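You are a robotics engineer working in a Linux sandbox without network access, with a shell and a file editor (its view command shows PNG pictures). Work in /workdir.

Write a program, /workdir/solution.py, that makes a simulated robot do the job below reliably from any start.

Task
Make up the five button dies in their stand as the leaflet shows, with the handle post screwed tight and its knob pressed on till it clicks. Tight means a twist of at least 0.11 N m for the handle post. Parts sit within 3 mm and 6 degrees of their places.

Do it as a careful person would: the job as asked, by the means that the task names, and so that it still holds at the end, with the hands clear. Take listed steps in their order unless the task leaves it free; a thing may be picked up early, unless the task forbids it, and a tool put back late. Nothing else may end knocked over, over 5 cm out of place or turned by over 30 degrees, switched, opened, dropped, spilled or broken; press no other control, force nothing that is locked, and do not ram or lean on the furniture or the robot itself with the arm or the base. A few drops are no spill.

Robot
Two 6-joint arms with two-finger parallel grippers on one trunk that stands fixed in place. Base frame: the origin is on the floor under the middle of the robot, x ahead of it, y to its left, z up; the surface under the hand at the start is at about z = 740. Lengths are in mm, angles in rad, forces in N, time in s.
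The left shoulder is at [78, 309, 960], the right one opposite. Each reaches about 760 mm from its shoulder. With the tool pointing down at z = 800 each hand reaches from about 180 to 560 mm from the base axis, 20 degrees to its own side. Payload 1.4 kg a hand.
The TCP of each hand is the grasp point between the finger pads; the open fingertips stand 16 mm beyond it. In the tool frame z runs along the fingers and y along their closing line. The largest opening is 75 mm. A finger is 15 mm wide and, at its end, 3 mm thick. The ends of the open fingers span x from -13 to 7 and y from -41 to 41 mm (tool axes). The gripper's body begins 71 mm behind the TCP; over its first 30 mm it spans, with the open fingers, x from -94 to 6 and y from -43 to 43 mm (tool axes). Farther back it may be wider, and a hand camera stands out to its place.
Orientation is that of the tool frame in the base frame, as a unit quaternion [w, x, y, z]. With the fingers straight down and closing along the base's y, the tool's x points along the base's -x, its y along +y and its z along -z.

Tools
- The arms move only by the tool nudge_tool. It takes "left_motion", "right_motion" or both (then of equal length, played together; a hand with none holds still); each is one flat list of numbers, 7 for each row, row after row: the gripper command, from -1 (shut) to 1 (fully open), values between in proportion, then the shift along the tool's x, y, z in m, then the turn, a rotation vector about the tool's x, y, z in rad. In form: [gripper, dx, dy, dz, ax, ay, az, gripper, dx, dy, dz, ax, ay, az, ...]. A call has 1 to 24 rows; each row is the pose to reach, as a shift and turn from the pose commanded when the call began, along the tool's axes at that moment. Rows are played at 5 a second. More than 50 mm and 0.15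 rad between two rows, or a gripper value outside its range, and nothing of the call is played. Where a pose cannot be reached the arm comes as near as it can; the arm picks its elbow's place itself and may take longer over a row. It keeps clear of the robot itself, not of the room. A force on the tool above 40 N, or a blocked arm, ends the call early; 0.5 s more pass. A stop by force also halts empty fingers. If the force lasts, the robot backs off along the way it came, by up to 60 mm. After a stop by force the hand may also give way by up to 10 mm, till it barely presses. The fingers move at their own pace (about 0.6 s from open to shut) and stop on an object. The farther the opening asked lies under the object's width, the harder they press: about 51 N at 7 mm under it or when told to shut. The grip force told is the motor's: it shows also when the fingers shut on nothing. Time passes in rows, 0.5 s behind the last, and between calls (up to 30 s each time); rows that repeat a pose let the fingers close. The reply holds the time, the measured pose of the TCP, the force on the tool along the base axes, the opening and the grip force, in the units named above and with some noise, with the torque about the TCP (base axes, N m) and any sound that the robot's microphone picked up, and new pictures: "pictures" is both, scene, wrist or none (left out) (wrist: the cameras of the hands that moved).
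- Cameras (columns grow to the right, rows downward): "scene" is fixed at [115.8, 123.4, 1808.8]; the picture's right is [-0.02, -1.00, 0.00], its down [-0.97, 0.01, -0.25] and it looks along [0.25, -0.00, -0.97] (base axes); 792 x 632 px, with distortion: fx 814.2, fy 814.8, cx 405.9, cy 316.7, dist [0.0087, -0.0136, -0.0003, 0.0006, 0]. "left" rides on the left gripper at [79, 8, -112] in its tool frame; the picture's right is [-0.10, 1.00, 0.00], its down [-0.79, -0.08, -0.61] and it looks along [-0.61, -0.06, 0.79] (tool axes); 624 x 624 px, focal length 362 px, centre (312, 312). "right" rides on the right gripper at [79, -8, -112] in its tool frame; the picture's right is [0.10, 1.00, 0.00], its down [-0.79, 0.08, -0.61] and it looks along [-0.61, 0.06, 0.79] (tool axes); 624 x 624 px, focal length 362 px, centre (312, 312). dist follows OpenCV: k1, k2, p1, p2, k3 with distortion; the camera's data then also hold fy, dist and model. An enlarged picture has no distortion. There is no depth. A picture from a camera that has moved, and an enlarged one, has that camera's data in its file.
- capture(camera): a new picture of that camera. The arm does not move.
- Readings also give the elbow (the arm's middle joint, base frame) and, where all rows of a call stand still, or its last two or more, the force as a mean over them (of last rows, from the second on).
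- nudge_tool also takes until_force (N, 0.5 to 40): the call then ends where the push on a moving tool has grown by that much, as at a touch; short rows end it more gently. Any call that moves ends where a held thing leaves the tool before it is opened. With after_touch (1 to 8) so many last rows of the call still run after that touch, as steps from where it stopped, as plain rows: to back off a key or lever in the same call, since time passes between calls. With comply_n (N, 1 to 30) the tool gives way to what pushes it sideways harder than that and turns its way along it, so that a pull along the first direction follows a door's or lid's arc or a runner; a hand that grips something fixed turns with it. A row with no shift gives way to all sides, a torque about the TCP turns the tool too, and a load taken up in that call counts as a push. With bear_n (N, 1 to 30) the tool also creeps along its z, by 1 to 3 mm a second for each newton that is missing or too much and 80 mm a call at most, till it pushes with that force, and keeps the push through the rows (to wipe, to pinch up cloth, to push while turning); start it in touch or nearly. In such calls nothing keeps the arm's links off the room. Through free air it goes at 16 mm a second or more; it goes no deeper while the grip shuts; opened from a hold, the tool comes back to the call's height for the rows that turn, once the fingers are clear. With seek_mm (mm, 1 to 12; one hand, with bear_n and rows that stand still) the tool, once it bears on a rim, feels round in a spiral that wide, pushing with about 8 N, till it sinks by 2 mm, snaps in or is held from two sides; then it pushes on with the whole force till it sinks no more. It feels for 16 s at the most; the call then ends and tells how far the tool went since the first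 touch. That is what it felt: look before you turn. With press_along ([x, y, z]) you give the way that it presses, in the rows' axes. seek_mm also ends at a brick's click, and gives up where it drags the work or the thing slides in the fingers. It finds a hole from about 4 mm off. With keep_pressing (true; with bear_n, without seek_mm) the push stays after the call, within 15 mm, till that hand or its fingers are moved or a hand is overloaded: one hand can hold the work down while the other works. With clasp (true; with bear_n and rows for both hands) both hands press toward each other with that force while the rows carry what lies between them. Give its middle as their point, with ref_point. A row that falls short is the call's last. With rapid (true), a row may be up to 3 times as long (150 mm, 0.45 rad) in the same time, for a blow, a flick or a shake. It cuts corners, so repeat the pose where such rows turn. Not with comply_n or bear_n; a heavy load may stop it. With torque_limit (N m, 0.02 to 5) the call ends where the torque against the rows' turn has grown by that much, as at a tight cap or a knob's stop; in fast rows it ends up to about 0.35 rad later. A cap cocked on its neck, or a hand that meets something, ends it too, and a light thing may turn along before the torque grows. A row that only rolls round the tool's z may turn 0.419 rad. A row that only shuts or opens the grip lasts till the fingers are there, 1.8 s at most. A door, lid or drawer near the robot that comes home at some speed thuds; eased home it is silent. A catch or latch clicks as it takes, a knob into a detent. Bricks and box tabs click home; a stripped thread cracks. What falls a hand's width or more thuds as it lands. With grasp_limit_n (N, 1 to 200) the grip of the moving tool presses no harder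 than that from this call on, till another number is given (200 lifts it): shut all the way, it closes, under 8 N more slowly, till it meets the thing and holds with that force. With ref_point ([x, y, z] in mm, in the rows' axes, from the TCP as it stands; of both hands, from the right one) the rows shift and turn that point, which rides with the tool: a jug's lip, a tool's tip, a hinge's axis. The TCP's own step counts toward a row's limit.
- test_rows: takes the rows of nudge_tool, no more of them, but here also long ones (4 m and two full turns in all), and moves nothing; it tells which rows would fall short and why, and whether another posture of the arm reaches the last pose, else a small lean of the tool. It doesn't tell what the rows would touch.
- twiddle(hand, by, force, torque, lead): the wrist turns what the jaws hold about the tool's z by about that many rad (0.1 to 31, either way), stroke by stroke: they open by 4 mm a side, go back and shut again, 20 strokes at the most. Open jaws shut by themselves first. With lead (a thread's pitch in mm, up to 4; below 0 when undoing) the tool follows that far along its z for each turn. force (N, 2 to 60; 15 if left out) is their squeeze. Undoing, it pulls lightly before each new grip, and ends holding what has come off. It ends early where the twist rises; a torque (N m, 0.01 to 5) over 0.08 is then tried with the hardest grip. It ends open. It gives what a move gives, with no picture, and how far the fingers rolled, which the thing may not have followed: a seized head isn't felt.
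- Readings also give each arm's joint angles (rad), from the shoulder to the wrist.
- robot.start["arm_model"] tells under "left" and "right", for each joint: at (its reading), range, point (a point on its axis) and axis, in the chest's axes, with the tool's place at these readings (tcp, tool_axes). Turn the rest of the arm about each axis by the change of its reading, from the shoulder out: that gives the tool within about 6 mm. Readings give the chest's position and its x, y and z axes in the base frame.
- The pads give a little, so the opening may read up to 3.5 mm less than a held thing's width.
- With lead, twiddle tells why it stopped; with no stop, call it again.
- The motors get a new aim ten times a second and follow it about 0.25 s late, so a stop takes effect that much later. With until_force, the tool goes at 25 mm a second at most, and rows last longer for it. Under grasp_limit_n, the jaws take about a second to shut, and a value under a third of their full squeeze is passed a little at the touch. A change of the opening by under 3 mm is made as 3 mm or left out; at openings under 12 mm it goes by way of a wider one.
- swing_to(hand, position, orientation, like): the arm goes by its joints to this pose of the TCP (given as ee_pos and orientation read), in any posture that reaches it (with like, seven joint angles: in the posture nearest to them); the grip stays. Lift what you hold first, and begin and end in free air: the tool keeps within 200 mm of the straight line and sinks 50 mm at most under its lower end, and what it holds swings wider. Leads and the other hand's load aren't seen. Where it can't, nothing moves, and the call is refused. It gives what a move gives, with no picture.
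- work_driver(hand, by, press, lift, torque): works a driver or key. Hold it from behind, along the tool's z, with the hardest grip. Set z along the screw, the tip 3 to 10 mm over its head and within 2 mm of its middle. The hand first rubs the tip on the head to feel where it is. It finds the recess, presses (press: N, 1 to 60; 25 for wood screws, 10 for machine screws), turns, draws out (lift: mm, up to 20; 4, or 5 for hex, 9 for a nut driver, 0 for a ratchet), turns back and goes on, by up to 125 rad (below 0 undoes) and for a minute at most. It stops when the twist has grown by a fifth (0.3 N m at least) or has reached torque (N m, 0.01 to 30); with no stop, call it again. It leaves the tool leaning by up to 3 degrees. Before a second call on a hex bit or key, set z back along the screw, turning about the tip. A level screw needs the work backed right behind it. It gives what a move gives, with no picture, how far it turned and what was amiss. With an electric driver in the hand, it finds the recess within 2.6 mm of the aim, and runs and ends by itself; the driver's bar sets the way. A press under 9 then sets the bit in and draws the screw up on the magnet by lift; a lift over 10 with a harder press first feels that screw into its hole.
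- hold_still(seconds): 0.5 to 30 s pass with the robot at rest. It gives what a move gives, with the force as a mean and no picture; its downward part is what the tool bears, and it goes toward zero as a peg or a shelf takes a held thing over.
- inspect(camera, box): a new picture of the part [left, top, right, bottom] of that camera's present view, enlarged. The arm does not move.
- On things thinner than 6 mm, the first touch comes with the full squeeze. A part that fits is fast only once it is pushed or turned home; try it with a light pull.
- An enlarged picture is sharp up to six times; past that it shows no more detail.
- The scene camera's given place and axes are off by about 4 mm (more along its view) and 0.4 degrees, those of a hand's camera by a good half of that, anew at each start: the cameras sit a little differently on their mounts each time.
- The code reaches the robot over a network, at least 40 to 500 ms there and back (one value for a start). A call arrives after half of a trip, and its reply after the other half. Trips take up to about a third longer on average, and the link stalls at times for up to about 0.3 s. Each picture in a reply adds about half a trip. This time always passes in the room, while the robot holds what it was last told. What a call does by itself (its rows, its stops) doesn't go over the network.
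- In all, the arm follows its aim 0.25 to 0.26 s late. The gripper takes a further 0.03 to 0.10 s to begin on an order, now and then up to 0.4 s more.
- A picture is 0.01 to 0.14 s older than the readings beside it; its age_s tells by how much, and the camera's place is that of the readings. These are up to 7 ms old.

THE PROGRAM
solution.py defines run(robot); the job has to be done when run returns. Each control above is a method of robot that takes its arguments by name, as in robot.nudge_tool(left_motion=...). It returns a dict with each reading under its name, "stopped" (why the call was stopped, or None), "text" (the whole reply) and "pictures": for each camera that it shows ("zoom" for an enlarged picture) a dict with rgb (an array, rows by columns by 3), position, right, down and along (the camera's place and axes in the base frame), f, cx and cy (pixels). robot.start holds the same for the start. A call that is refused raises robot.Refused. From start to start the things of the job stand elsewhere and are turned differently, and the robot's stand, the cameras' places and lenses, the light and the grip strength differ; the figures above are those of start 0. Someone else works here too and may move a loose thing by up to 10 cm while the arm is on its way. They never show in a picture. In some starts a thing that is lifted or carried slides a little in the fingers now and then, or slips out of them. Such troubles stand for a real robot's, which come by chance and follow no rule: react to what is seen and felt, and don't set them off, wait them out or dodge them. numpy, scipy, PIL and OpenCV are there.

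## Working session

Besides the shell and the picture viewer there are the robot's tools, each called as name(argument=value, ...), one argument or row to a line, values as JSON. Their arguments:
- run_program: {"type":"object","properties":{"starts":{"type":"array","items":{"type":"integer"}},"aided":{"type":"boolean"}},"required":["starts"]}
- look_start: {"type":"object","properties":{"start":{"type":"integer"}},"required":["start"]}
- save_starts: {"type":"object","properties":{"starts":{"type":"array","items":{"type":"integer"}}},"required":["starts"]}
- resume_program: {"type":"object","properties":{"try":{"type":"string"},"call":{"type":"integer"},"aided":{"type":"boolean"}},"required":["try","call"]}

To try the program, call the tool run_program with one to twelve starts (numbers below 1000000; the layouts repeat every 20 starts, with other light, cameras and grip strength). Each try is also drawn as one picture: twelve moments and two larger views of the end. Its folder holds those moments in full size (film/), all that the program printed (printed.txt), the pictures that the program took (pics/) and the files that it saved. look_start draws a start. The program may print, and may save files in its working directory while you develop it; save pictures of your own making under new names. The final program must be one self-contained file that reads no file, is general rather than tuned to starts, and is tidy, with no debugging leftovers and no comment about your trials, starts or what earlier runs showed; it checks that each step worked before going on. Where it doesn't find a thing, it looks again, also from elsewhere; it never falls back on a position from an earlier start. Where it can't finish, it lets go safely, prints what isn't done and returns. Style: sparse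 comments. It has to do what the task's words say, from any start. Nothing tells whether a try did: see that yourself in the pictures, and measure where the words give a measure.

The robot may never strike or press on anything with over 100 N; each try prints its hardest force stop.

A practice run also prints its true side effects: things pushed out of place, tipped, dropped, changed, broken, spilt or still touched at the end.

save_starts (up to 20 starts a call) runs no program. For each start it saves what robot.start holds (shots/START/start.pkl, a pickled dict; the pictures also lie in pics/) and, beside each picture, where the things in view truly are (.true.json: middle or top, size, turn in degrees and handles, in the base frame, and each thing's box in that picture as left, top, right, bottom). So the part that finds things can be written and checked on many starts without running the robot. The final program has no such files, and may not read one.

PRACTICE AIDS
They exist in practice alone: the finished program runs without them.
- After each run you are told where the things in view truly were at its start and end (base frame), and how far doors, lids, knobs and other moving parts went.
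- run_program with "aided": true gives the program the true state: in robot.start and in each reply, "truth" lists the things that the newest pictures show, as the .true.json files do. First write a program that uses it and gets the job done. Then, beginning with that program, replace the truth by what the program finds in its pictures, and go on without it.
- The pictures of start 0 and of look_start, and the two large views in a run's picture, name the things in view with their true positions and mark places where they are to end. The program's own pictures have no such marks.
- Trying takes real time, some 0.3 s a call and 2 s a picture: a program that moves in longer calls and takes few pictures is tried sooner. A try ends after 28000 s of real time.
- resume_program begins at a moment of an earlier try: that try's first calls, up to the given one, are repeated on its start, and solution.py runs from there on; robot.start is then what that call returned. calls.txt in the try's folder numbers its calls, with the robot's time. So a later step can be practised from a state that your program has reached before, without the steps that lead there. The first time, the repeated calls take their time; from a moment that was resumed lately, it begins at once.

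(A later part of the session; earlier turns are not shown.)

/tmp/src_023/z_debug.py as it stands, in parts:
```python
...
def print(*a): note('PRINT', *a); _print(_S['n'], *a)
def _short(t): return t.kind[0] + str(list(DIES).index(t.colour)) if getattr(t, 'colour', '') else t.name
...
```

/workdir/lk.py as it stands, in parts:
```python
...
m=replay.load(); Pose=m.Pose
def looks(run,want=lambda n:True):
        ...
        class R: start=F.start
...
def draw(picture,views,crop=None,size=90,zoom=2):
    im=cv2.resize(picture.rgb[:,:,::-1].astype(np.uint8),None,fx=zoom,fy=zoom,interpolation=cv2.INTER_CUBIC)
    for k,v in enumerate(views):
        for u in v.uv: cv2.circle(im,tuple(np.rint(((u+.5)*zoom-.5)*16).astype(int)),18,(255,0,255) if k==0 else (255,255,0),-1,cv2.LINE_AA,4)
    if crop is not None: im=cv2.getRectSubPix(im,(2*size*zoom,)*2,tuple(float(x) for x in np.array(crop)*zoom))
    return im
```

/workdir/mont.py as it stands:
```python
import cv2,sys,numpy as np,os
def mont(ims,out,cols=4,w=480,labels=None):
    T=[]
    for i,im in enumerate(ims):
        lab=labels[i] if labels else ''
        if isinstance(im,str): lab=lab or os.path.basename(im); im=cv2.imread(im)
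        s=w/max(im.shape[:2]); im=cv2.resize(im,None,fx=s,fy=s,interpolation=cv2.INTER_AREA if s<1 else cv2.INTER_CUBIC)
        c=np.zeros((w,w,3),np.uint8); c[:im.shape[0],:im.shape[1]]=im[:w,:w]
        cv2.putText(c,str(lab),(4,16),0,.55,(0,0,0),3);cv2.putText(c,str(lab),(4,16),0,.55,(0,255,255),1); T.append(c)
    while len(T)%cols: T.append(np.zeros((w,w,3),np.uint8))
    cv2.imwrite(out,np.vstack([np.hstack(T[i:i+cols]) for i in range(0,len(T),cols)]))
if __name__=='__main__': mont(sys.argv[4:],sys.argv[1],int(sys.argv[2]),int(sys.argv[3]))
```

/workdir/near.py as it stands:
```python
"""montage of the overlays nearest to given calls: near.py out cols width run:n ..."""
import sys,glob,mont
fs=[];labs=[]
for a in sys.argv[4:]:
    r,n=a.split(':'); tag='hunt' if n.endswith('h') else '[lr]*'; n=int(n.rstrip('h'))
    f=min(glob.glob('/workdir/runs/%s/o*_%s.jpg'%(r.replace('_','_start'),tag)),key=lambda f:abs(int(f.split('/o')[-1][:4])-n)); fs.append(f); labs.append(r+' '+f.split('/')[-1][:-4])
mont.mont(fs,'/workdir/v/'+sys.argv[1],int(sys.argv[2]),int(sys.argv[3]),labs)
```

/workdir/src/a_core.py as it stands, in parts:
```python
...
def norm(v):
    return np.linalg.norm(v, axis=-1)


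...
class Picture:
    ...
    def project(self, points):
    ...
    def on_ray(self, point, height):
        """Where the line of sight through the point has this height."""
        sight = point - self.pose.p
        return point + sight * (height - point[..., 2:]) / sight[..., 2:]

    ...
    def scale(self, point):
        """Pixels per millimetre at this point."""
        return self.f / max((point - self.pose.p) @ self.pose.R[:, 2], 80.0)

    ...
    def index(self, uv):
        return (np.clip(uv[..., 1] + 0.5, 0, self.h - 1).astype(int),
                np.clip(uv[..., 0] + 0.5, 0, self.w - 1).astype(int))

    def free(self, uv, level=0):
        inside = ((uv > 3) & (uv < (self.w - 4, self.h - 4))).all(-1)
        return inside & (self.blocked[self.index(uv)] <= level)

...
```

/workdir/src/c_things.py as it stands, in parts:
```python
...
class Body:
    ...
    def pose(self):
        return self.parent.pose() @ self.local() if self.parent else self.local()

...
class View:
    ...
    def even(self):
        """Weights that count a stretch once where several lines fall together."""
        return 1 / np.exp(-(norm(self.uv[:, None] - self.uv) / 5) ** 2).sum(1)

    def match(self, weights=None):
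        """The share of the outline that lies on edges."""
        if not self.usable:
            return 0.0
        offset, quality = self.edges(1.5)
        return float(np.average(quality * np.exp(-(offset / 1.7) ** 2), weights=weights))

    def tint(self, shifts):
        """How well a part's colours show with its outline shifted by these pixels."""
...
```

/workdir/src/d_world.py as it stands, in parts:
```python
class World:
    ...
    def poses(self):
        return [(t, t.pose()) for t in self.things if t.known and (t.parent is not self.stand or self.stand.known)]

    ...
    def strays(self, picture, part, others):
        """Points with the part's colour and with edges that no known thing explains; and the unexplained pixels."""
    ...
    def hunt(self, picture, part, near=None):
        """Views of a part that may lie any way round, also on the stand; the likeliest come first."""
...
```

```bash
cd /workdir && awk '$1>=578 && $1<=698' runs/025_start45/notes.txt | grep -v "   text" | cut -c1-200 | grep -vE "went|lower" | head -90; python3 near.py a.jpg 4 480 025_45:590 025_45:596 025_45:603 025_45:622 025_45:640 025_45:665 025_45:690 025_45:699
```

```text
 578 gap 43.00 44.00
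 579 look left tray:75/0.2 tray:1/0.2 p0:68 p3:66/0.6 [-0.2 -1.   0.6] [ 0.1  0.1 -0.2]
 579 in hand [ 0.64  0.05 15.54] [-0.18 -0.   -0.98]
 581 DROP black plunger moving [339.82 112.19 833.6 ]
 584 SLIP black plunger [338.51 112.2  740.  ] [336.63 113.17 912.32]
 586 PRINT the black plunger slipped out of the fingers
 589 look left stand:78 a2:87/0.3 a3:50/0.3 a4:57/0.3 s0:87/0.4 s2:77 s3:72 s4:63 p0:60 [0.3 0.7 0.7] [0.3 0.2 0. ]
 589 seated? black plunger [ -0.43   0.23 -12.1 ] 6.40 0.60
 593 look left stand:71/0.4 a4:60/0.4 s0:82/0.3 s4:69 p0:65 p1:73 [-0.5 -0.7 -1. ] [-0.3 -0.1  0.1]
 593 seated? black plunger [-1.13  0.25 -9.89] 4.49 0.65
 593 route black plunger left 5.20 10.00 [350. 460. 744.] [5.51 7.61 5.16 5.2  5.17 5.18 5.18]
 596 look left stand:68/0.4 a4:50/0.3 s0:66/0.4 s4:76 p0:38 p1:75 p4:56/0.3 [ 0.2  0.2 -0.4] [ 0.1 -0.2 -0. ]
 597 at grasp off [ 0.1  -0.51  0.36] lag [-1.59 -1.09 -1.89] 0.00
 598 gap 44.80 44.00
 600 PRINT the fingers missed the black plunger
 600 route black plunger left 5.90 0.00 [350. 460. 744.] [7.96 8.71 5.86 5.89 5.87 5.88 5.87]
 603 look left stand:70/0.4 a2:64/0.1 a4:61/0.4 s0:73/0.4 s2:77/0.3 s4:72 p0:53 p1:92/0.2 [-0.1 -0.4 -0.6] [-0.2 -0.1 -0. ]
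 604 at grasp off [ 0.77  0.27 -0.83] lag [-1.41  0.41 -1.93] 0.00
 605 gap 45.50 44.00
 607 PRINT the fingers missed the black plunger
 607 route black plunger left 5.90 20.00 [350. 460. 744.] [7.98 8.6  5.91 5.96 5.93 5.94 5.93]
 610 look left stand:66/0.4 a4:65/0.3 s0:65/0.3 s2:68/0.2 s4:84 p0:28 p1:75 knob:84 [ 0.2 -0.5 -0.4] [ 0.  -0.1  0. ]
 610 PRINT the black plunger is not where it was
 614 look left stand:78 a2:87/0.3 a3:57/0.3 a4:61/0.3 s0:84/0.4 s2:76 s3:71 s4:66 p0:61 [0.5 0.5 0.6] [0.2 0.3 0.1]
 614 seated? black plunger [ -0.64  -0.33 -11.51] 6.17 0.61
 618 look left stand:72/0.4 a4:62/0.4 s0:83/0.4 s4:70 p0:62 p1:75 [-0.1 -0.7 -0.6] [-0.3 -0.  -0.1]
 618 seated? black plunger [-1.6   0.15 -9.46] 3.89 0.62
 618 route black plunger right 7.60 20.00 None [8.3  7.56  inf  inf  inf  inf  inf]
 625 look right stand:77/0.6 s0:87/0.6 s2:78 s3:78 s4:79 p0:15 [ 2.5 -0.2 -3.3] [-0.6 -0.5  0.1]
 625 PRINT the black plunger is not where it was
 632 look left stand:78 a2:87/0.3 a3:53/0.3 a4:59/0.3 s0:83/0.3 s2:75 s3:70 s4:65 p0:60 [0.4 0.7 0.4] [0.1 0.2 0.1]
 632 seated? black plunger [ -0.41   1.07 -11.75] 7.73 0.60
 636 look left stand:72/0.4 a4:62/0.4 s0:85/0.4 s4:73 p0:65 p1:75 [-0.1 -0.5 -0.8] [-0.1  0.   0.1]
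 636 seated? black plunger [ -1.05  -0.59 -10.24] 4.45 0.65
 636 route black plunger left 5.60 0.00 [350. 460. 744.] [ 7.23 10.74  5.64  5.68  5.66  5.67  5.65]
 639 look left stand:68/0.4 a4:47/0.3 s0:73/0.3 s4:78 p0:54 [0.8 0.6 0.3] [ 0.1 -0.1 -0. ]
 640 at grasp off [-0.23 -0.48  0.82] lag [-2.06 -0.73 -2.97] 0.00
 641 gap 45.50 44.00
 643 PRINT the fingers missed the black plunger
 643 route black plunger left 5.80 20.00 [350. 460. 744.] [ 7.58 10.48  5.79  5.84  5.81  5.81  5.81]
 646 look left stand:66/0.4 a4:43/0.2 s0:60/0.3 s4:82 p0:22 p1:76 p4:60 [0.  0.1 0. ] [0.1 0.  0. ]
 646 PRINT the black plunger is not where it was
 650 look left stand:78 a2:86/0.3 a3:54/0.3 a4:53/0.3 s0:85/0.4 s2:76 s3:71 s4:65 p0:55 [0.5 0.6 0.3] [0.1 0.2 0.1]
 650 seated? black plunger [ 0.7  -4.33 -7.8 ] 1.09 0.55
 654 look left stand:72/0.4 a4:59/0.4 s0:85/0.4 s4:72 p0:63 p1:73 [-0.2 -0.6 -0.4] [-0.2  0.  -0. ]
 654 seated? black plunger [-1.24 -0.45 -9.89] 4.15 0.63
 654 route black plunger left 6.10 10.00 [350. 460. 744.] [ 8.62 10.86  6.1   6.14  6.11  6.12  6.11]
 657 look left stand:69/0.4 a4:59/0.3 s0:69/0.4 s4:78 p0:38 p1:77 p4:67/0.3 [ 0.1  0.3 -0. ] [ 0.1 -0.1  0.1]
 658 at grasp off [ 0.34  0.29 -0.15] lag [-2.34 -1.43 -1.88] 0.00
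 659 gap 44.80 44.00
 661 PRINT the fingers missed the black plunger
 661 route black plunger left 6.10 0.00 [350. 460. 744.] [ 8.78 10.17  6.11  6.15  6.12  6.13  6.12]
 665 look left stand:78/0.5 s0:85/0.5 s3:88/0.4 s4:82/0.5 p0:48 [-0.4  1.5  2.2] [ 0.1 -0.1 -0.1]
 666 at grasp off [-0.04 -0.5  -0.61] lag [-1.64 -0.6  -1.83] 0.00
 667 gap 45.50 44.00
 669 PRINT the fingers missed the black plunger
 669 route black plunger left 5.50 10.00 [350. 460. 744.] [6.74 8.81 5.53 5.57 5.54 5.55 5.55]
 673 look left stand:64/0.4 a3:63/0.1 a4:52/0.2 s0:74/0.5 s3:77/0.3 s4:76 p0:44/0.6 p4:74/0.3 knob:82 [0.2 0.5 0.2] [ 0.1  0.1 -0. ]
 674 at grasp off [-1.73  0.15 -0.8 ] lag [-1.2  -0.5  -1.56] 0.00
 675 gap 44.50 44.00
 676 look left stand:65/0.4 s0:43/0.2 s3:94/0.1 s4:73 p0:37/0.6 knob:78 [-0.4  0.2  0.2] [ 0.1 -0.  -0.1]
 676 in hand [-1.2   0.38 14.93] [-0.16  0.01 -0.99]
 680 SLID 0.27 0.47 [-0.19 -0.39 -1.82 -0.01  0.02 -0.  ]
 680 look left tray:58/0.2 tray:30/0.2 s1:82 p0:48 p2:71 [ 0.3 -0.4 -1.3] [-0.   0.1  0. ]
 680 in hand [-0.05 -0.14 16.86] [-0.18  0.01 -0.98]
 685 set down [ 0.92 -0.51 -0.89] 0.17 [ 0.4 -0.3 -1.1]
 687 route black plunger left 1.00 10.00 None [1.04  inf]
 690 look left tray:69/0.4 tray:28/0.3 s1:77 p0:47 p2:72 p3:67/0.4 [ 1.2 -0.   0.1] [0.1 0.  0.2]
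 691 at grasp off [ 1.16 -0.46 -0.14] lag [-2.23 -2.21 -1.88] 0.00
 692 gap 44.50 44.00
 693 look left tray:67/0.2 tray:61/0.1 s1:85/0.5 p0:47 p2:74 [ 0.2 -0.1 -0.5] [-0.1 -0.  -0.1]
 693 in hand [ 1.08  0.02 13.82] [-0.15  0.02 -0.99]
 694 SLIP black plunger [390.25 359.55 740.  ] [388.46 359.2  831.13]
 696 PRINT the black plunger slipped out of the fingers
```

View /workdir/v/a.jpg

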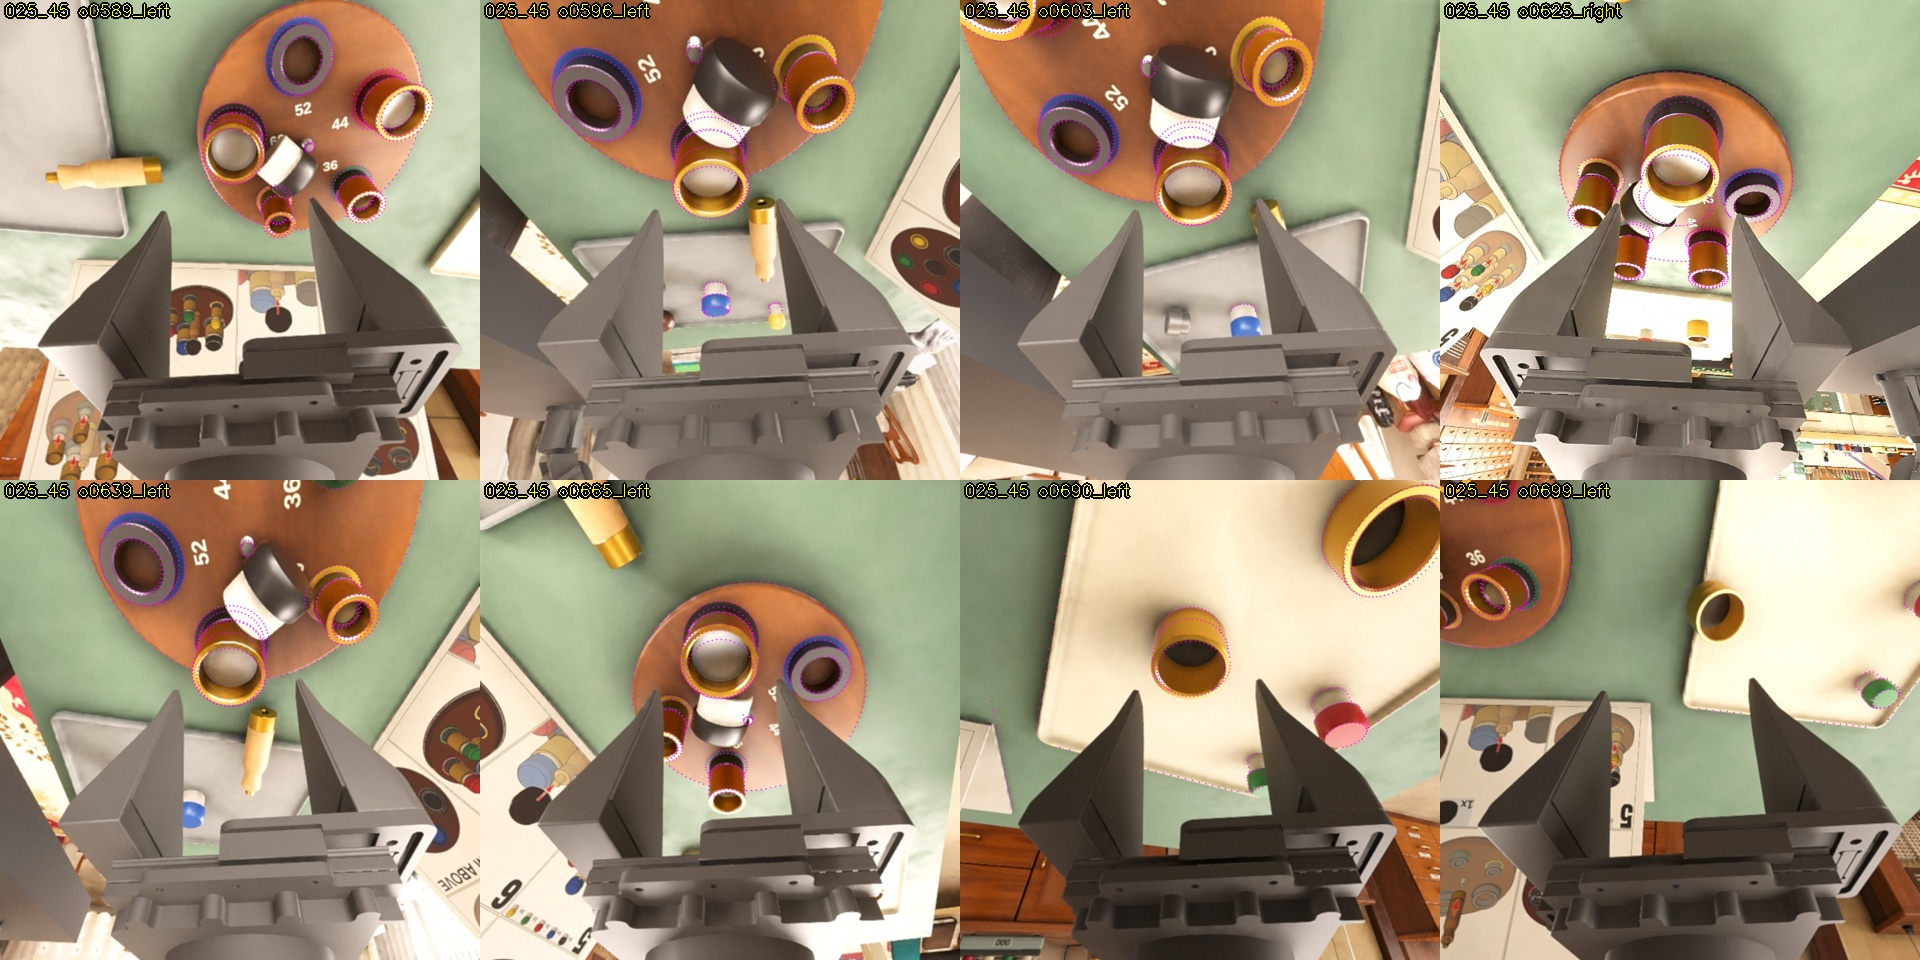

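```bash
cd /workdir && cat > x4.py <<'EOF'
"""x4.py run short from to x,y,z out: hunts at the looks that show a true place"""
from lk import *
import time,sys,mont
np.set_printoptions(suppress=True,precision=2,linewidth=200)
run,name,a,b=sys.argv[1].replace('_','_start'),sys.argv[2],int(sys.argv[3]),int(sys.argv[4]); P=np.array(eval(sys.argv[5]),float); ims=[];labs=[]
for n,job,arm,pic in looks(run,lambda n:a<=n<=b):
    uv=pic.project(P)
    if not pic.free(uv): continue
    w=job.world; part=[p for p in w.parts if m._short(p)==name][0]
    seeds,fresh=w.strays(pic,part,[(t,p) for t,p in w.poses() if t is not part])
    ds=[round(float(m.norm(pic.on_ray(s,P[2])-P))) for s in seeds]
    V=w.hunt(pic,part); N=[v for v in w.hunt(pic,part,P) if m.norm(v.middle-P)<20]
    s=''
    if N:
        v=N[0]; un=fresh[pic.index(v.uv)]
        s='near %.2f match %.2f tint %.2f share %.2f un %.2f askew %s %s %s'%(v.score,v.match(v.even()*(un+.01)),v.tint(np.zeros((1,2)))[0],v.share,un.mean(),v.askew,v.middle.round(),v.pose.R[:,2])
    print(n,'scale %.2f'%pic.scale(P),'seeds',ds,'best %.2f d%.0f'%((V[0].score,m.norm(V[0].middle-P)) if V else (0,0)),s,flush=True)
    ims.append(draw(pic,N[:1],uv,70)); labs.append('%d %.2f'%(n,N[0].score if N else 0))
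mont.mont(ims,'/workdir/v/'+sys.argv[6],6,280,labs)
EOF
(python3 x4.py 025_45 post 120 260 385,-11,766 a1.jpg > /tmp/o1; python3 x4.py 025_45 a1 300 421 244,-99,761 a2.jpg > /tmp/o2) & (python3 x4.py 025_41 p4 606 730 449,-125,758 a3.jpg > /tmp/o3;  python3 x4.py 025_41 a3 366 461 348,-251,756 a4.jpg > /tmp/o4); wait; tail -n 30 /tmp/o[1-4]; awk '$1>=740 && $1<=900' runs/025_start57/notes.txt | grep -E "hunt |TRACED|righting|set down|PRINT|gap" | grep -v "look hunt" | cut -c1-170
```

```text
==> /tmp/o1 <==
128 scale 1.37 seeds [29, 190, 198] best 0.24 d209 
135 scale 1.33 seeds [144, 160, 128, 25, 159] best 0.23 d118 
142 scale 1.25 seeds [28, 136, 209, 222, 113] best 0.20 d17 near 0.20 match 0.44 tint 0.68 share 0.85 un 0.96 askew False [378.   0. 777.] [ 0.1 -1.   0. ]
156 scale 1.01 seeds [152, 266, 196, 228, 262] best 0.22 d213 
163 scale 2.00 seeds [] best 0.00 d0 
170 scale 1.87 seeds [40] best 0.09 d42 
176 scale 1.22 seeds [24] best 0.00 d0 

==> /tmp/o2 <==
305 scale 1.76 seeds [273, 304, 186, 193, 179] best 0.29 d176 
308 scale 1.51 seeds [88, 186, 262, 139, 207] best 0.15 d201 
330 scale 1.79 seeds [180, 243, 207, 154, 354] best 0.28 d183 

==> /tmp/o3 <==
611 scale 1.47 seeds [12] best 0.36 d4 near 0.36 match 0.84 tint 1.00 share 0.89 un 0.44 askew False [ 447. -121.  758.] [ 0. -0. -1.]
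614 scale 1.40 seeds [12] best 0.34 d4 near 0.34 match 0.85 tint 1.00 share 0.91 un 0.38 askew False [ 447. -121.  758.] [ 0. -0. -1.]
617 scale 1.99 seeds [] best 0.00 d0 near 0.16 match 0.96 tint 1.00 share 0.46 un 0.15 askew False [ 448. -121.  758.] [ 0. -0. -1.]
620 scale 1.15 seeds [] best 0.00 d0 near 0.12 match 0.90 tint 0.88 share 0.38 un 0.14 askew False [ 447. -122.  758.] [ 0.  0. -1.]
632 scale 1.23 seeds [] best 0.00 d0 near 0.18 match 0.86 tint 0.80 share 0.70 un 0.26 askew False [ 447. -122.  758.] [ 0. -0. -1.]
635 scale 1.61 seeds [] best 0.00 d0 near 0.25 match 0.93 tint 1.00 share 0.76 un 0.25 askew False [ 446. -122.  758.] [ 0.  0. -1.]
642 scale 1.22 seeds [] best 0.00 d0 near 0.12 match 0.67 tint 1.00 share 0.69 un 0.17 askew True [ 447. -120.  759.] [ 0.02 -0.06 -1.  ]
649 scale 1.26 seeds [] best 0.00 d0 near 0.20 match 0.79 tint 1.00 share 0.59 un 0.29 askew False [ 446. -122.  758.] [ 0.  0. -1.]
655 scale 0.92 seeds [] best 0.00 d0 near 0.03 match 0.22 tint 0.81 share 0.42 un 0.32 askew True [ 438. -130.  760.] [0.14 0.6  0.79]
667 scale 1.37 seeds [12] best 0.29 d4 near 0.29 match 0.63 tint 0.67 share 0.45 un 1.00 askew False [ 448. -122.  758.] [ 0. -0. -1.]
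683 scale 1.10 seeds [] best 0.00 d0 near 0.33 match 0.72 tint 0.70 share 0.42 un 1.00 askew False [ 448. -121.  758.] [ 0. -0. -1.]

==> /tmp/o4 <==
372 scale 1.60 seeds [2, 137, 121, 199, 20] best 0.48 d4 near 0.48 match 0.48 tint 1.00 share 1.00 un 1.00 askew False [ 344. -249.  756.] [ 0.89 -0.46  0.  ]
375 scale 1.25 seeds [11, 137, 6, 12, 142] best 0.50 d4 near 0.50 match 0.50 tint 1.00 share 1.00 un 1.00 askew False [ 345. -249.  756.] [ 0.85 -0.53  0.  ]
378 scale 1.26 seeds [141, 3, 126, 20, 142] best 0.51 d4 near 0.51 match 0.51 tint 1.00 share 1.00 un 1.00 askew False [ 345. -249.  756.] [ 0.87 -0.49  0.  ]
381 scale 1.76 seeds [2, 141, 200, 20, 201] best 0.54 d3 near 0.54 match 0.54 tint 1.00 share 0.76 un 1.00 askew False [ 345. -249.  756.] [ 0.87 -0.49  0.  ]
387 scale 1.16 seeds [126, 10, 11, 9, 145] best 0.50 d4 near 0.50 match 0.50 tint 1.00 share 1.00 un 1.00 askew False [ 345. -249.  756.] [ 0.87 -0.49  0.  ]
390 scale 1.67 seeds [5, 12, 22, 201, 196] best 0.42 d4 near 0.42 match 0.42 tint 1.00 share 1.00 un 1.00 askew False [ 345. -250.  756.] [ 0.86 -0.5   0.  ]
393 scale 1.57 seeds [2, 16, 15, 201, 117] best 0.44 d3 near 0.44 match 0.44 tint 1.00 share 1.00 un 1.00 askew False [ 345. -249.  756.] [ 0.87 -0.5   0.  ]
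415 scale 0.97 seeds [516, 357, 303, 280, 341] best 0.18 d520 near 0.55 match 0.55 tint 1.00 share 1.00 un 0.91 askew False [ 346. -247.  756.] [ 0.91 -0.42  0.  ]
 742 PRINT the black anvil slipped out of the fingers
 745 hunt black anvil 0.56 [358.85 210.73 759.  ] [-0.04 -1.    0.  ] False [0.56 0.32 0.32 0.29]
 748 hunt black anvil 0.57 [359.19 210.42 759.  ] [-0.03 -1.    0.  ] False [0.57 0.57 0.34 0.34]
 752 hunt black anvil 0.58 [359.05 210.84 759.  ] [-0.03 -1.    0.  ] False [0.6  0.6  0.48 0.48]
 752 TRACED black anvil [359.46 224.83 759.  ] 90.00 False
 753 righting black anvil left 4.10 pitch -45.00 width 38.00 lean -40.00 [260. 160. 740.] [75. 90.]
 758 gap 37.20 38.00
 768 set down [10.61 -3.25 13.87] 176.06 [-3.7  4.7 22.6]
 773 hunt black anvil 0.77 [272.31 158.31 754.  ] [ 0. -0. -1.] False [0.77 0.65 0.47 0.41]
 776 hunt black anvil 0.71 [272.31 158.31 754.  ] [ 0. -0. -1.] False [0.64 0.63 0.55 0.55]
 780 hunt black anvil 0.72 [272.31 158.31 754.  ] [ 0. -0. -1.] False [0.73 0.73 0.56 0.56]
 780 TRACED black anvil [272.31 158.31 768.  ] 180.00 False
 781 righting black anvil left 20.90 pitch -135.00 width 38.00 lean -35.00 [395. 370. 744.] [75.]
 786 gap 37.00 38.00
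 798 set down [-0.48 -1.75  0.78] 99.65 [ 5.5  4.6 -3.1]
 803 hunt black anvil 0.33 [406.09 375.2  760.89] [-0.26 -0.93  0.26] True [0.33 0.29 0.28 0.27]
 806 hunt black anvil 0.32 [406.4  374.88 760.4 ] [-0.26 -0.93  0.26] True [0.32 0.28 0.26 0.25]
 809 hunt black anvil 0.32 [406.6  375.02 759.78] [-0.26 -0.93  0.26] True [0.32 0.31 0.27 0.24]
 812 hunt black anvil 0.35 [406.3  376.2  760.58] [-0.25 -0.93  0.26] True [0.35 0.27 0.27 0.27]
 849 hunt black anvil 0.22 [492.23 263.78 762.19] [-0.74 -0.41  0.53] True [0.22 0.2  0.19 0.18]
 852 hunt black anvil 0.20 [487.38  -0.67 759.  ] [-0.87  0.49  0.  ] False [0.13 0.11 0.11 0.1 ]
 855 hunt black anvil 0.26 [271.17  97.72 797.  ] [-0.46  0.22  0.86] True [0.26 0.22 0.21 0.2 ]
 862 hunt black anvil 0.25 [ 409.44 -179.98  763.  ] [1.   0.07 0.  ] False [0.24 0.22 0.22 0.21]
 865 hunt black anvil 0.22 [522.68 -57.14 759.  ] [ 0.13 -0.99  0.  ] False [0.22 0.21 0.21 0.18]
 868 hunt black anvil 0.21 [512.52 -57.12 760.43] [-0.57  0.06  0.82] True [0.21 0.19 0.19 0.18]
 871 hunt black anvil 0.28 [414.08 -41.32 762.41] [ 0.64 -0.69 -0.35] True [0.28 0.22 0.19 0.19]
 874 hunt black anvil 0.25 [695.09 -98.48 760.08] [0.68 0.05 0.74] True [0.25 0.23 0.22 0.18]
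 877 hunt black anvil 0.23 [ 354.3  -209.16  763.  ] [-0.38 -0.92  0.  ] False [0.23 0.21 0.21 0.21]
 880 hunt black anvil 0.26 [388.45 -34.46 787.09] [ 0.53 -0.58 -0.62] True [0.25 0.22 0.21 0.2 ]
 883 hunt black anvil 0.26 [269.86   1.73 785.18] [-0.75 -0.13 -0.64] True [0.25 0.22 0.22 0.22]
 886 hunt black anvil 0.23 [ 396.29 -549.71  759.  ] [-0.06 -1.    0.  ] False [0.23 0.22 0.21 0.21]
 889 hunt black anvil 0.23 [ 349.71 -212.81  767.79] [-0.16 -0.81 -0.57] True [0.23 0.19 0.18 0.17]
 892 hunt black anvil 0.22 [ 311.87 -550.38  761.16] [-0.   -0.82  0.58] True [0.22 0.18 0.17 0.16]
 895 hunt black anvil 0.26 [ 526.07 -549.31  759.  ] [ 0.48 -0.88  0.  ] False [0.26 0.23 0.23 0.22]
 898 hunt black anvil 0.20 [ 343.21 -226.04  766.98] [-0.09 -0.81 -0.57] True [0.19 0.18 0.18 0.15]
 898 PRINT FAILED black anvil not found: black anvil
```

```bash
cd /workdir && python3 -c "
import cv2,numpy as np
a=[cv2.imread('v/a%d.jpg'%i) for i in (1,2)]
w=max(x.shape[1] for x in a); cv2.imwrite('v/a.jpg',np.vstack([np.pad(x,((0,0),(0,w-x.shape[1]),(0,0))) for x in a]))"; awk '$1>=296 && $1<=345' runs/025_start45/notes.txt | grep -E "look (left|right)" | cut -c1-170
```

```text
 305 look right stand:78/0.4 a0:70 a3:41 s0:0/0.1 s2:74 s4:74 p1:71 [-0.1  0.3  0. ] [-0.2 -0.   0.1]
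 308 look right stand:77/0.4 a0:66 a3:48 s2:76 s4:79 p1:79 +s0:69 [ 0.1 -0.5 -0. ] [0.1 0.1 0. ]
 311 look right stand:76/0.6 a0:74 a2:72/0.2 a3:57 s2:82 p1:65/0.5 p4:65 [0.3 0.6 0.2] [-0.2 -0.1 -0. ]
 318 look left stand:78 a0:65/0.5 a3:55 s2:40/0.5 s4:88/0.4 p1:70 [ 0.1  0.6 -0.4] [-0.   0.1 -0.1]
 321 look left stand:78/0.5 a0:62 a3:58 p1:77 p4:71/0.5 [ 0.1  0.1 -1.2] [-0.1  0.1  0.1]
 327 look right stand:80/0.1 a3:48/0.3 s0:85 s2:93/0.2 s4:84 p1:82 p4:65/0.4 knob:86 [-0.   0.3  0. ] [ 0.2 -0.1 -0.1]
 330 look right stand:88/0.0 a3:55 s2:76 p1:78 p4:54 [-0.1 -0.4  0.6] [0.2 0.1 0. ]
 333 look right stand:92/0.0 s2:76 [ 0.3 -0.5 -0.2] [-0.1 -0.2  0.3]
 340 look left stand:97/0.0 s2:79/0.6 [ 0.3  0.7 -1. ] [0.3 0.1 0.3]
```

View /workdir/v/a.jpg

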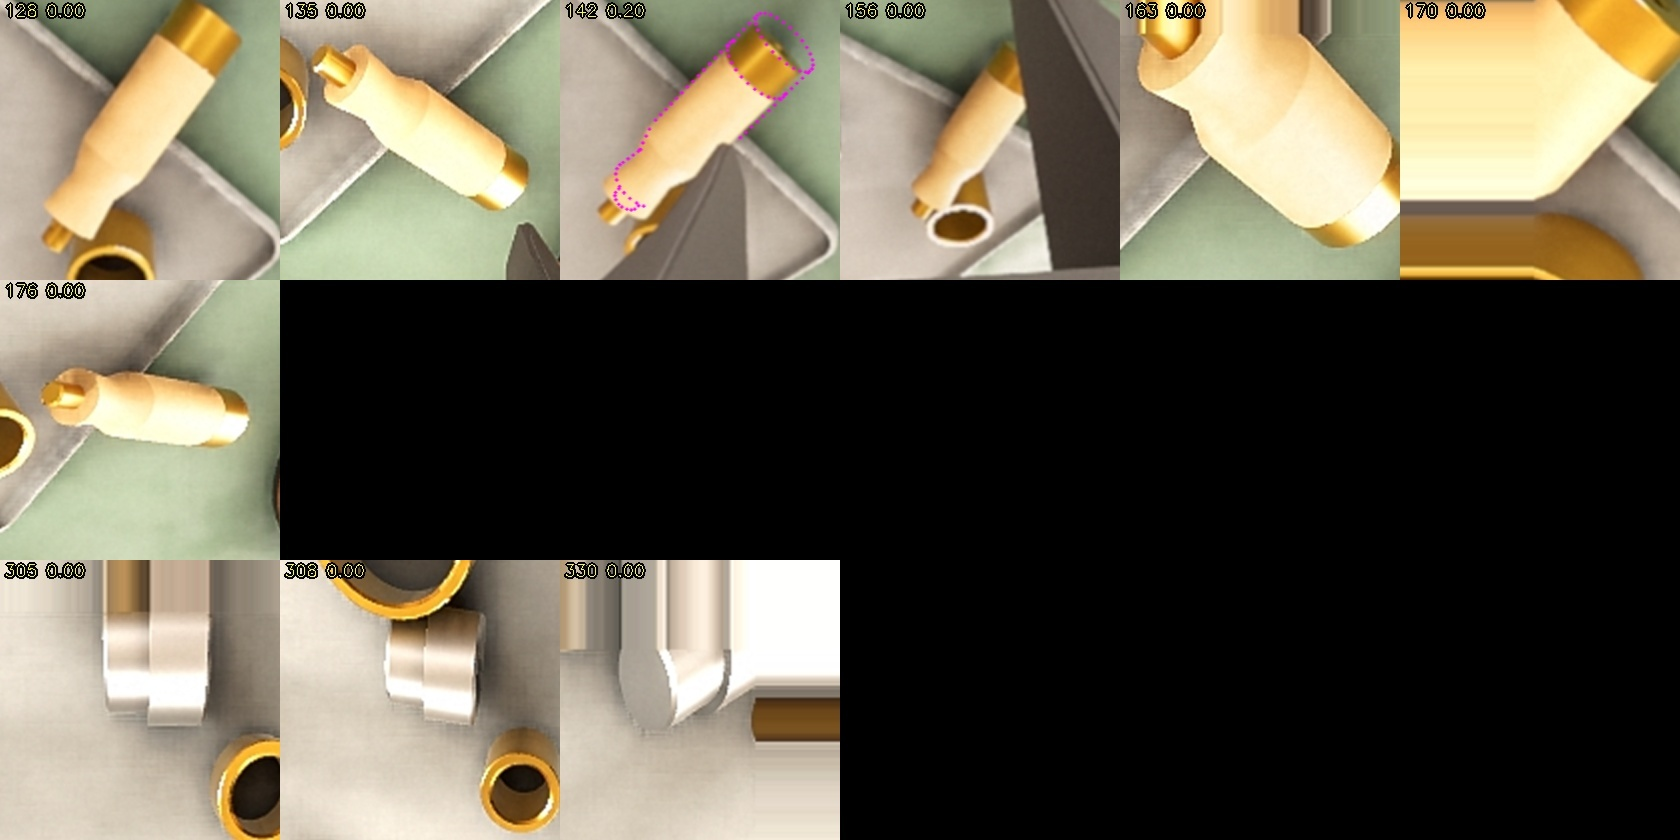

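```bash
cd /workdir && grep -E "look|lost" runs/025_start45/notes.txt | head -24 | cut -c1-190; echo; grep -E "lost tray|lost stand" runs/02[2-5]*/notes.txt | cut -c1-80; for d in runs/02[45]*; do echo $d $(grep -h "look scene" $d/notes.txt | cut -c1-90 | head -4| tr '\n' '|'); done; python3 - <<'EOF'
import mont,glob
fs=sorted(glob.glob('runs/025_start45/o00[01]*.jpg'))[:8]
mont.mont(fs,'/workdir/v/a.jpg',4,480,[f[-16:] for f in fs])
EOF
```

```text
   0 look scene stand:66 leaflet:43 tray:84 tray:55
   0 look fingers fingers:92 [-0.3 -0.5 -0.6] [ 0. -0. -0.]
   0 look fingers fingers:92 [-3.6 -1.2 -0.8] [-0.  -0.1  0.1]
   6 look left stand:79 +p1:80 +a3:56 [-3.3  1.2 -0.2] [ 1.1 -0.3  0.3]
   9 look left tray:89/0.3 tray:40/0.6 +p3:65 [ 4.7 -1.8  0.3] [0.3 1.7 0.3]
  12 look left tray:52/0.5 [-1.   1.5 -2.4] [ 0.3 -0.   0.1]
  15 look left tray:92/0.5 tray:26/0.5 p3:71 +s3:42 +p2:67 +a0:60 +a2:64/0.6 [-4.6 -0.2  2.8] [-0.6 -1.2 -0.5]
  18 look left tray:76 a2:63 s3:77 p2:76 p3:68 +s1:75 +p0:68 +a4:54 [-3.   3.3  1.8] [-0.4 -0.5 -0. ]
  21 look left tray:78 tray:10/0.2 a0:65 a2:67 a4:44 s1:74 s3:69 p0:68/0.3 p2:78 p3:74 [-0.7 -0.   0.2] [-0.2  0.  -0.1]
  24 lost tray
  24 look left tray:91/0.5 a0:67 a2:67 s1:74 s3:70 p0:67/0.6 p2:72 [-0.7  1.2 -0.7] [-0.1 -0.2  0.1]
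  27 look left tray:78/0.5 a0:47 a2:62 s3:72 p0:47 p2:69 p3:75 [-1.5  0.1  1.8] [ 0.  -0.4 -0.1]
  30 look left tray:83/0.5 a0:63 s3:71/0.5 p0:58 p2:66 p3:71 [-0.2  0.3  0.3] [-0.2 -0.2 -0.1]
  33 look left stand:95/0.0 tray:74/0.3 a0:44 p0:62 [-0.3  0.4  1.9] [-0.1  0.4  0.3]
  36 look left tray:63/0.4 a0:44 p0:55 p3:73 [-0.8 -0.8  0.8] [-0.2 -0.1 -0.9]
  39 look left  [0. 0. 0.] [0. 0. 0.]
  42 look left  [0. 0. 0.] [0. 0. 0.]
  46 look left stand:78 a3:51 p1:76/0.5 [-0.   0.7 -1.1] [ 0.  -0.2 -0.2]
  49 look left stand:78/0.6 a3:57 p1:78 [-0.9 -0.4 -0.9] [-0.  -0.2  0.2]
  52 look left stand:96/0.0 +s2:81/0.6 [-1.  -0.7  0.1] [-0.   0.2  0.1]
  55 look left stand:79 tray:81/0.2 a2:52 a3:62 a4:54 p0:54 [ 1.6 -1.3 -0.2] [ 0.6 -0.4  0.1]
  58 look left stand:76 tray:38/0.2 a0:16/0.1 a2:53 p0:61 [-0.9  0.1  1.2] [ 0.2 -0.   0.1]
  61 look left stand:78/0.1 p0:65/0.2 [-1.2 -0.1  1.1] [ 0.2 -0.1  0.3]
  65 look left stand:94/0.0 tray:92/0.3 a0:58 a2:63 a4:51 s1:68 s3:62 p2:75 [ 0.1 -0.6 -1. ] [0.2 0.2 0.2]

runs/023_start10/notes.txt:  86 lost stand
runs/023_start15/notes.txt: 272 lost stand
runs/023_start4/notes.txt: 394 lost tray
runs/023_start4/notes.txt: 560 lost stand
runs/023_start4/notes.txt: 593 lost stand
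runs/023_start4/notes.txt: 593 lost tray
runs/023_start4/notes.txt: 703 lost stand
runs/023_start4/notes.txt: 778 lost tray
runs/023_start4/notes.txt: 790 lost tray
runs/023_start4/notes.txt: 885 lost stand
runs/023_start4/notes.txt: 914 lost tray
runs/023_start4/notes.txt:1060 lost stand
runs/023_start4/notes.txt:1341 lost tray
runs/023_start4/notes.txt:1362 lost stand
runs/023_start4/notes.txt:1390 lost stand
runs/023_start4/notes.txt:1418 lost stand
runs/023_start4/notes.txt:1464 lost stand
runs/023_start4/notes.txt:1489 lost stand
runs/023_start4/notes.txt:1509 lost tray
runs/023_start4/notes.txt:1607 lost stand
runs/023_start4/notes.txt:1619 lost tray
runs/023_start4/notes.txt:1736 lost stand
runs/023_start4/notes.txt:1767 lost stand
runs/023_start4/notes.txt:1798 lost stand
runs/023_start4/notes.txt:1836 lost tray
runs/023_start4/notes.txt:1852 lost stand
runs/023_start4/notes.txt:1900 lost tray
runs/023_start4/notes.txt:2002 lost stand
runs/023_start4/notes.txt:2131 lost stand
runs/023_start4/notes.txt:2410 lost tray
runs/023_start4/notes.txt:3377 lost stand
runs/023_start4/notes.txt:3956 lost tray
runs/023_start6/notes.txt: 405 lost stand
runs/023_start7/notes.txt: 665 lost stand
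runs/025_start45/notes.txt:  24 lost tray
runs/025_start45/notes.txt: 231 lost tray
runs/025_start45/notes.txt: 389 lost tray
runs/025_start45/notes.txt: 699 lost tray
runs/025_start45/notes.txt: 786 lost tray
runs/025_start57/notes.txt: 815 lost stand
runs/024_start18 0 look scene stand:81 leaflet:49 tray:91 tray:86|
runs/024_start21 0 look scene stand:78 leaflet:44 tray:92 tray:83/0.5|
runs/024_start22 0 look scene stand:83 leaflet:35 tray:84 tray:87|
runs/024_start24 0 look scene stand:83 leaflet:43 tray:88 tray:91|
runs/024_start25 0 look scene tray:91|
runs/024_start26 0 look scene stand:82 leaflet:58 tray:85 tray:94|
runs/024_start27 0 look scene stand:82 leaflet:41 tray:86 tray:95/0.5|
runs/024_start28 0 look scene leaflet:53 tray:73|
runs/024_start30 0 look scene stand:82 leaflet:67 tray:92 tray:84|
runs/024_start31 0 look scene stand:69 leaflet:30 tray:91 tray:73|
runs/024_start33 0 look scene stand:82 leaflet:47 tray:87 tray:86|
runs/024_start34 0 look scene leaflet:33 tray:87 tray:78|
runs/025_start41 0 look scene stand:80 leaflet:52 tray:79/0.5 tray:76/0.6|
runs/025_start43 0 look scene leaflet:49/0.5 tray:76 tray:75/0.5|
runs/025_start45 0 look scene stand:66 leaflet:43 tray:84 tray:55| 121 look scene tray:71 p3:66| 302 look scene tray:70| 528 look scene tray:72|
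runs/025_start48 0 look scene stand:84 leaflet:62 tray:93/0.6 tray:86|
runs/025_start54 0 look scene stand:84 leaflet:41 tray:90 tray:88|
runs/025_start56 0 look scene stand:83 leaflet:49 tray:86 tray:79|
runs/025_start57 0 look scene leaflet:73 tray:89 tray:83/0.4| 0 look scene stand:62|
runs/025_start59 0 look scene leaflet:36 tray:79| 11 look scene stand:80 tray:84/0.5|
```

View /workdir/v/a.jpg

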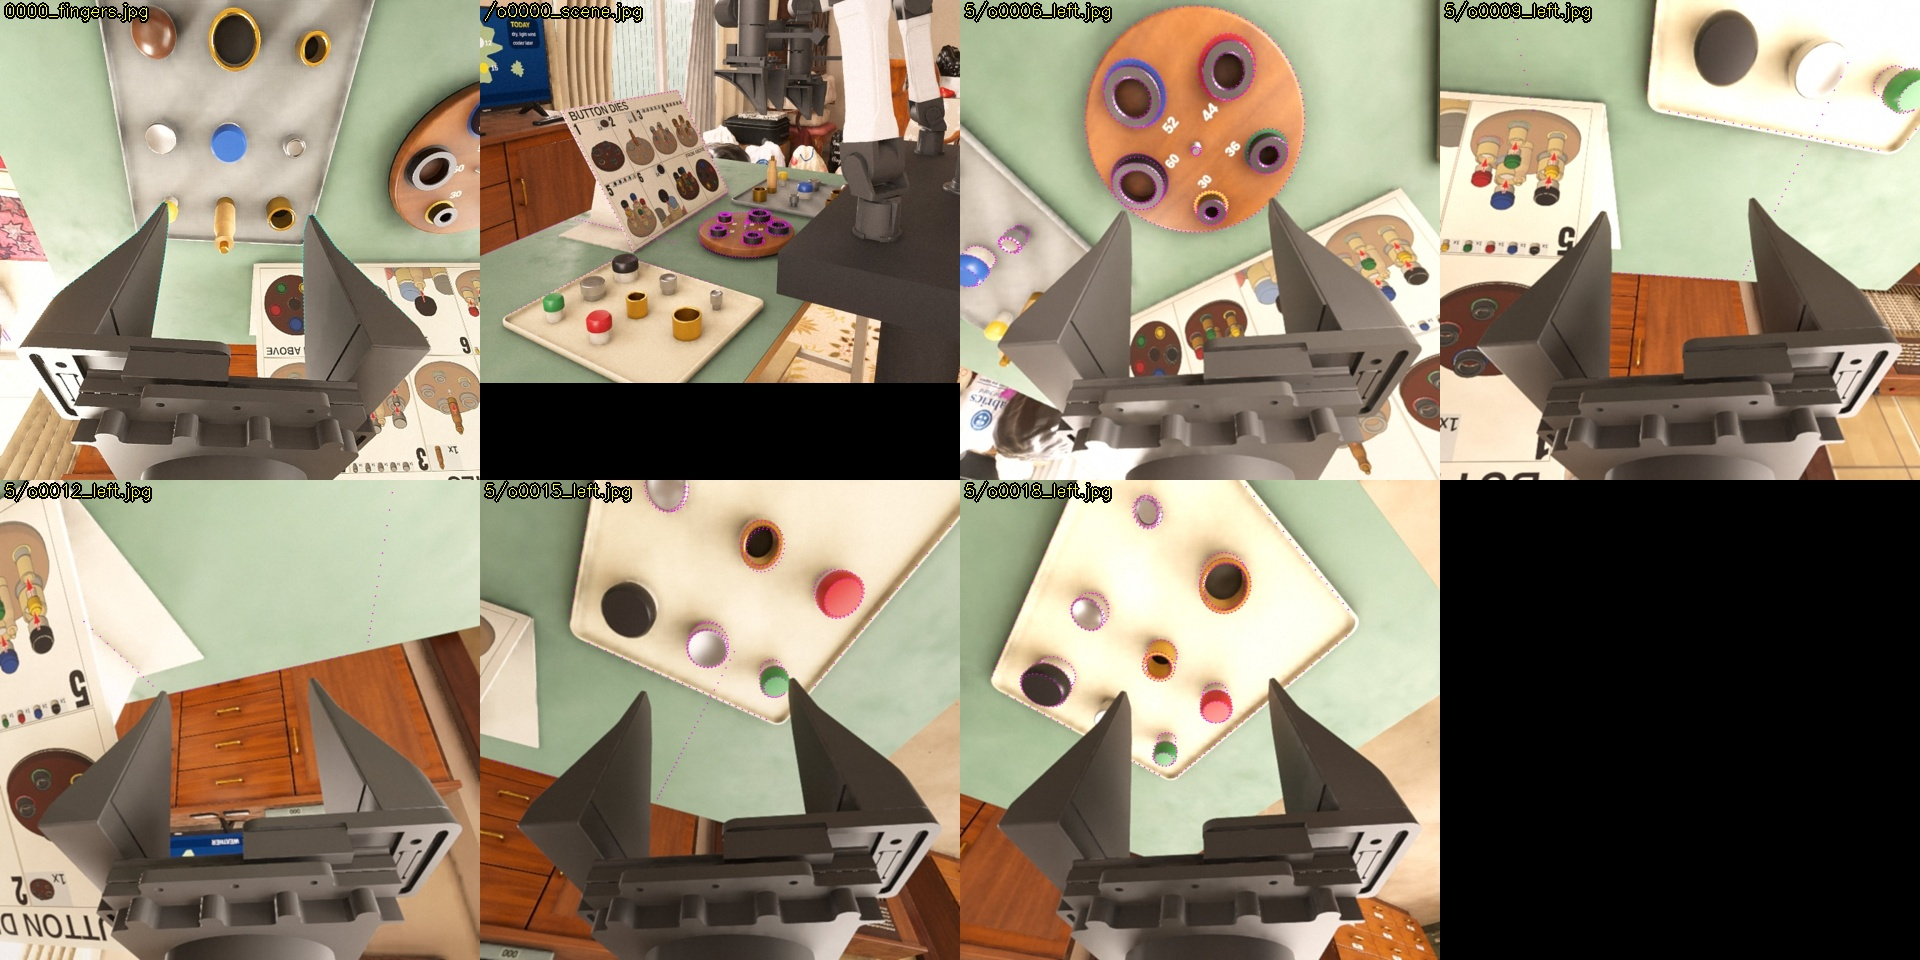

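save_starts(
  starts=[40,41,42,43,44,45,46,47,48,49,50,51,52,53,54,55,56,57,58,59],
)

```text
shots/40: start.pkl, pics/000_scene.true.json, pics/000_right.true.json, pics/000_left.true.json
shots/41: start.pkl, pics/000_scene.true.json, pics/000_right.true.json, pics/000_left.true.json
shots/42: start.pkl, pics/000_scene.true.json, pics/000_right.true.json, pics/000_left.true.json
shots/43: start.pkl, pics/000_scene.true.json, pics/000_right.true.json, pics/000_left.true.json
shots/44: start.pkl, pics/000_scene.true.json, pics/000_right.true.json, pics/000_left.true.json
shots/45: start.pkl, pics/000_scene.true.json, pics/000_right.true.json, pics/000_left.true.json
shots/46: start.pkl, pics/000_scene.true.json, pics/000_right.true.json, pics/000_left.true.json
shots/47: start.pkl, pics/000_scene.true.json, pics/000_right.true.json, pics/000_left.true.json
shots/48: start.pkl, pics/000_scene.true.json, pics/000_right.true.json, pics/000_left.true.json
shots/49: start.pkl, pics/000_scene.true.json, pics/000_right.true.json, pics/000_left.true.json
shots/50: start.pkl, pics/000_scene.true.json, pics/000_right.true.json, pics/000_left.true.json
shots/51: start.pkl, pics/000_scene.true.json, pics/000_right.true.json, pics/000_left.true.json
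shots/52: start.pkl, pics/000_scene.true.json, pics/000_right.true.json, pics/000_left.true.json
shots/53: start.pkl, pics/000_scene.true.json, pics/000_right.true.json, pics/000_left.true.json
shots/54: start.pkl, pics/000_scene.true.json, pics/000_right.true.json, pics/000_left.true.json
shots/55: start.pkl, pics/000_scene.true.json, pics/000_right.true.json, pics/000_left.true.json
shots/56: start.pkl, pics/000_scene.true.json, pics/000_right.true.json, pics/000_left.true.json
shots/57: start.pkl, pics/000_scene.true.json, pics/000_right.true.json, pics/000_left.true.json
shots/58: start.pkl, pics/000_scene.true.json, pics/000_right.true.json, pics/000_left.true.json
shots/59: start.pkl, pics/000_scene.true.json, pics/000_right.true.json, pics/000_left.true.json
```

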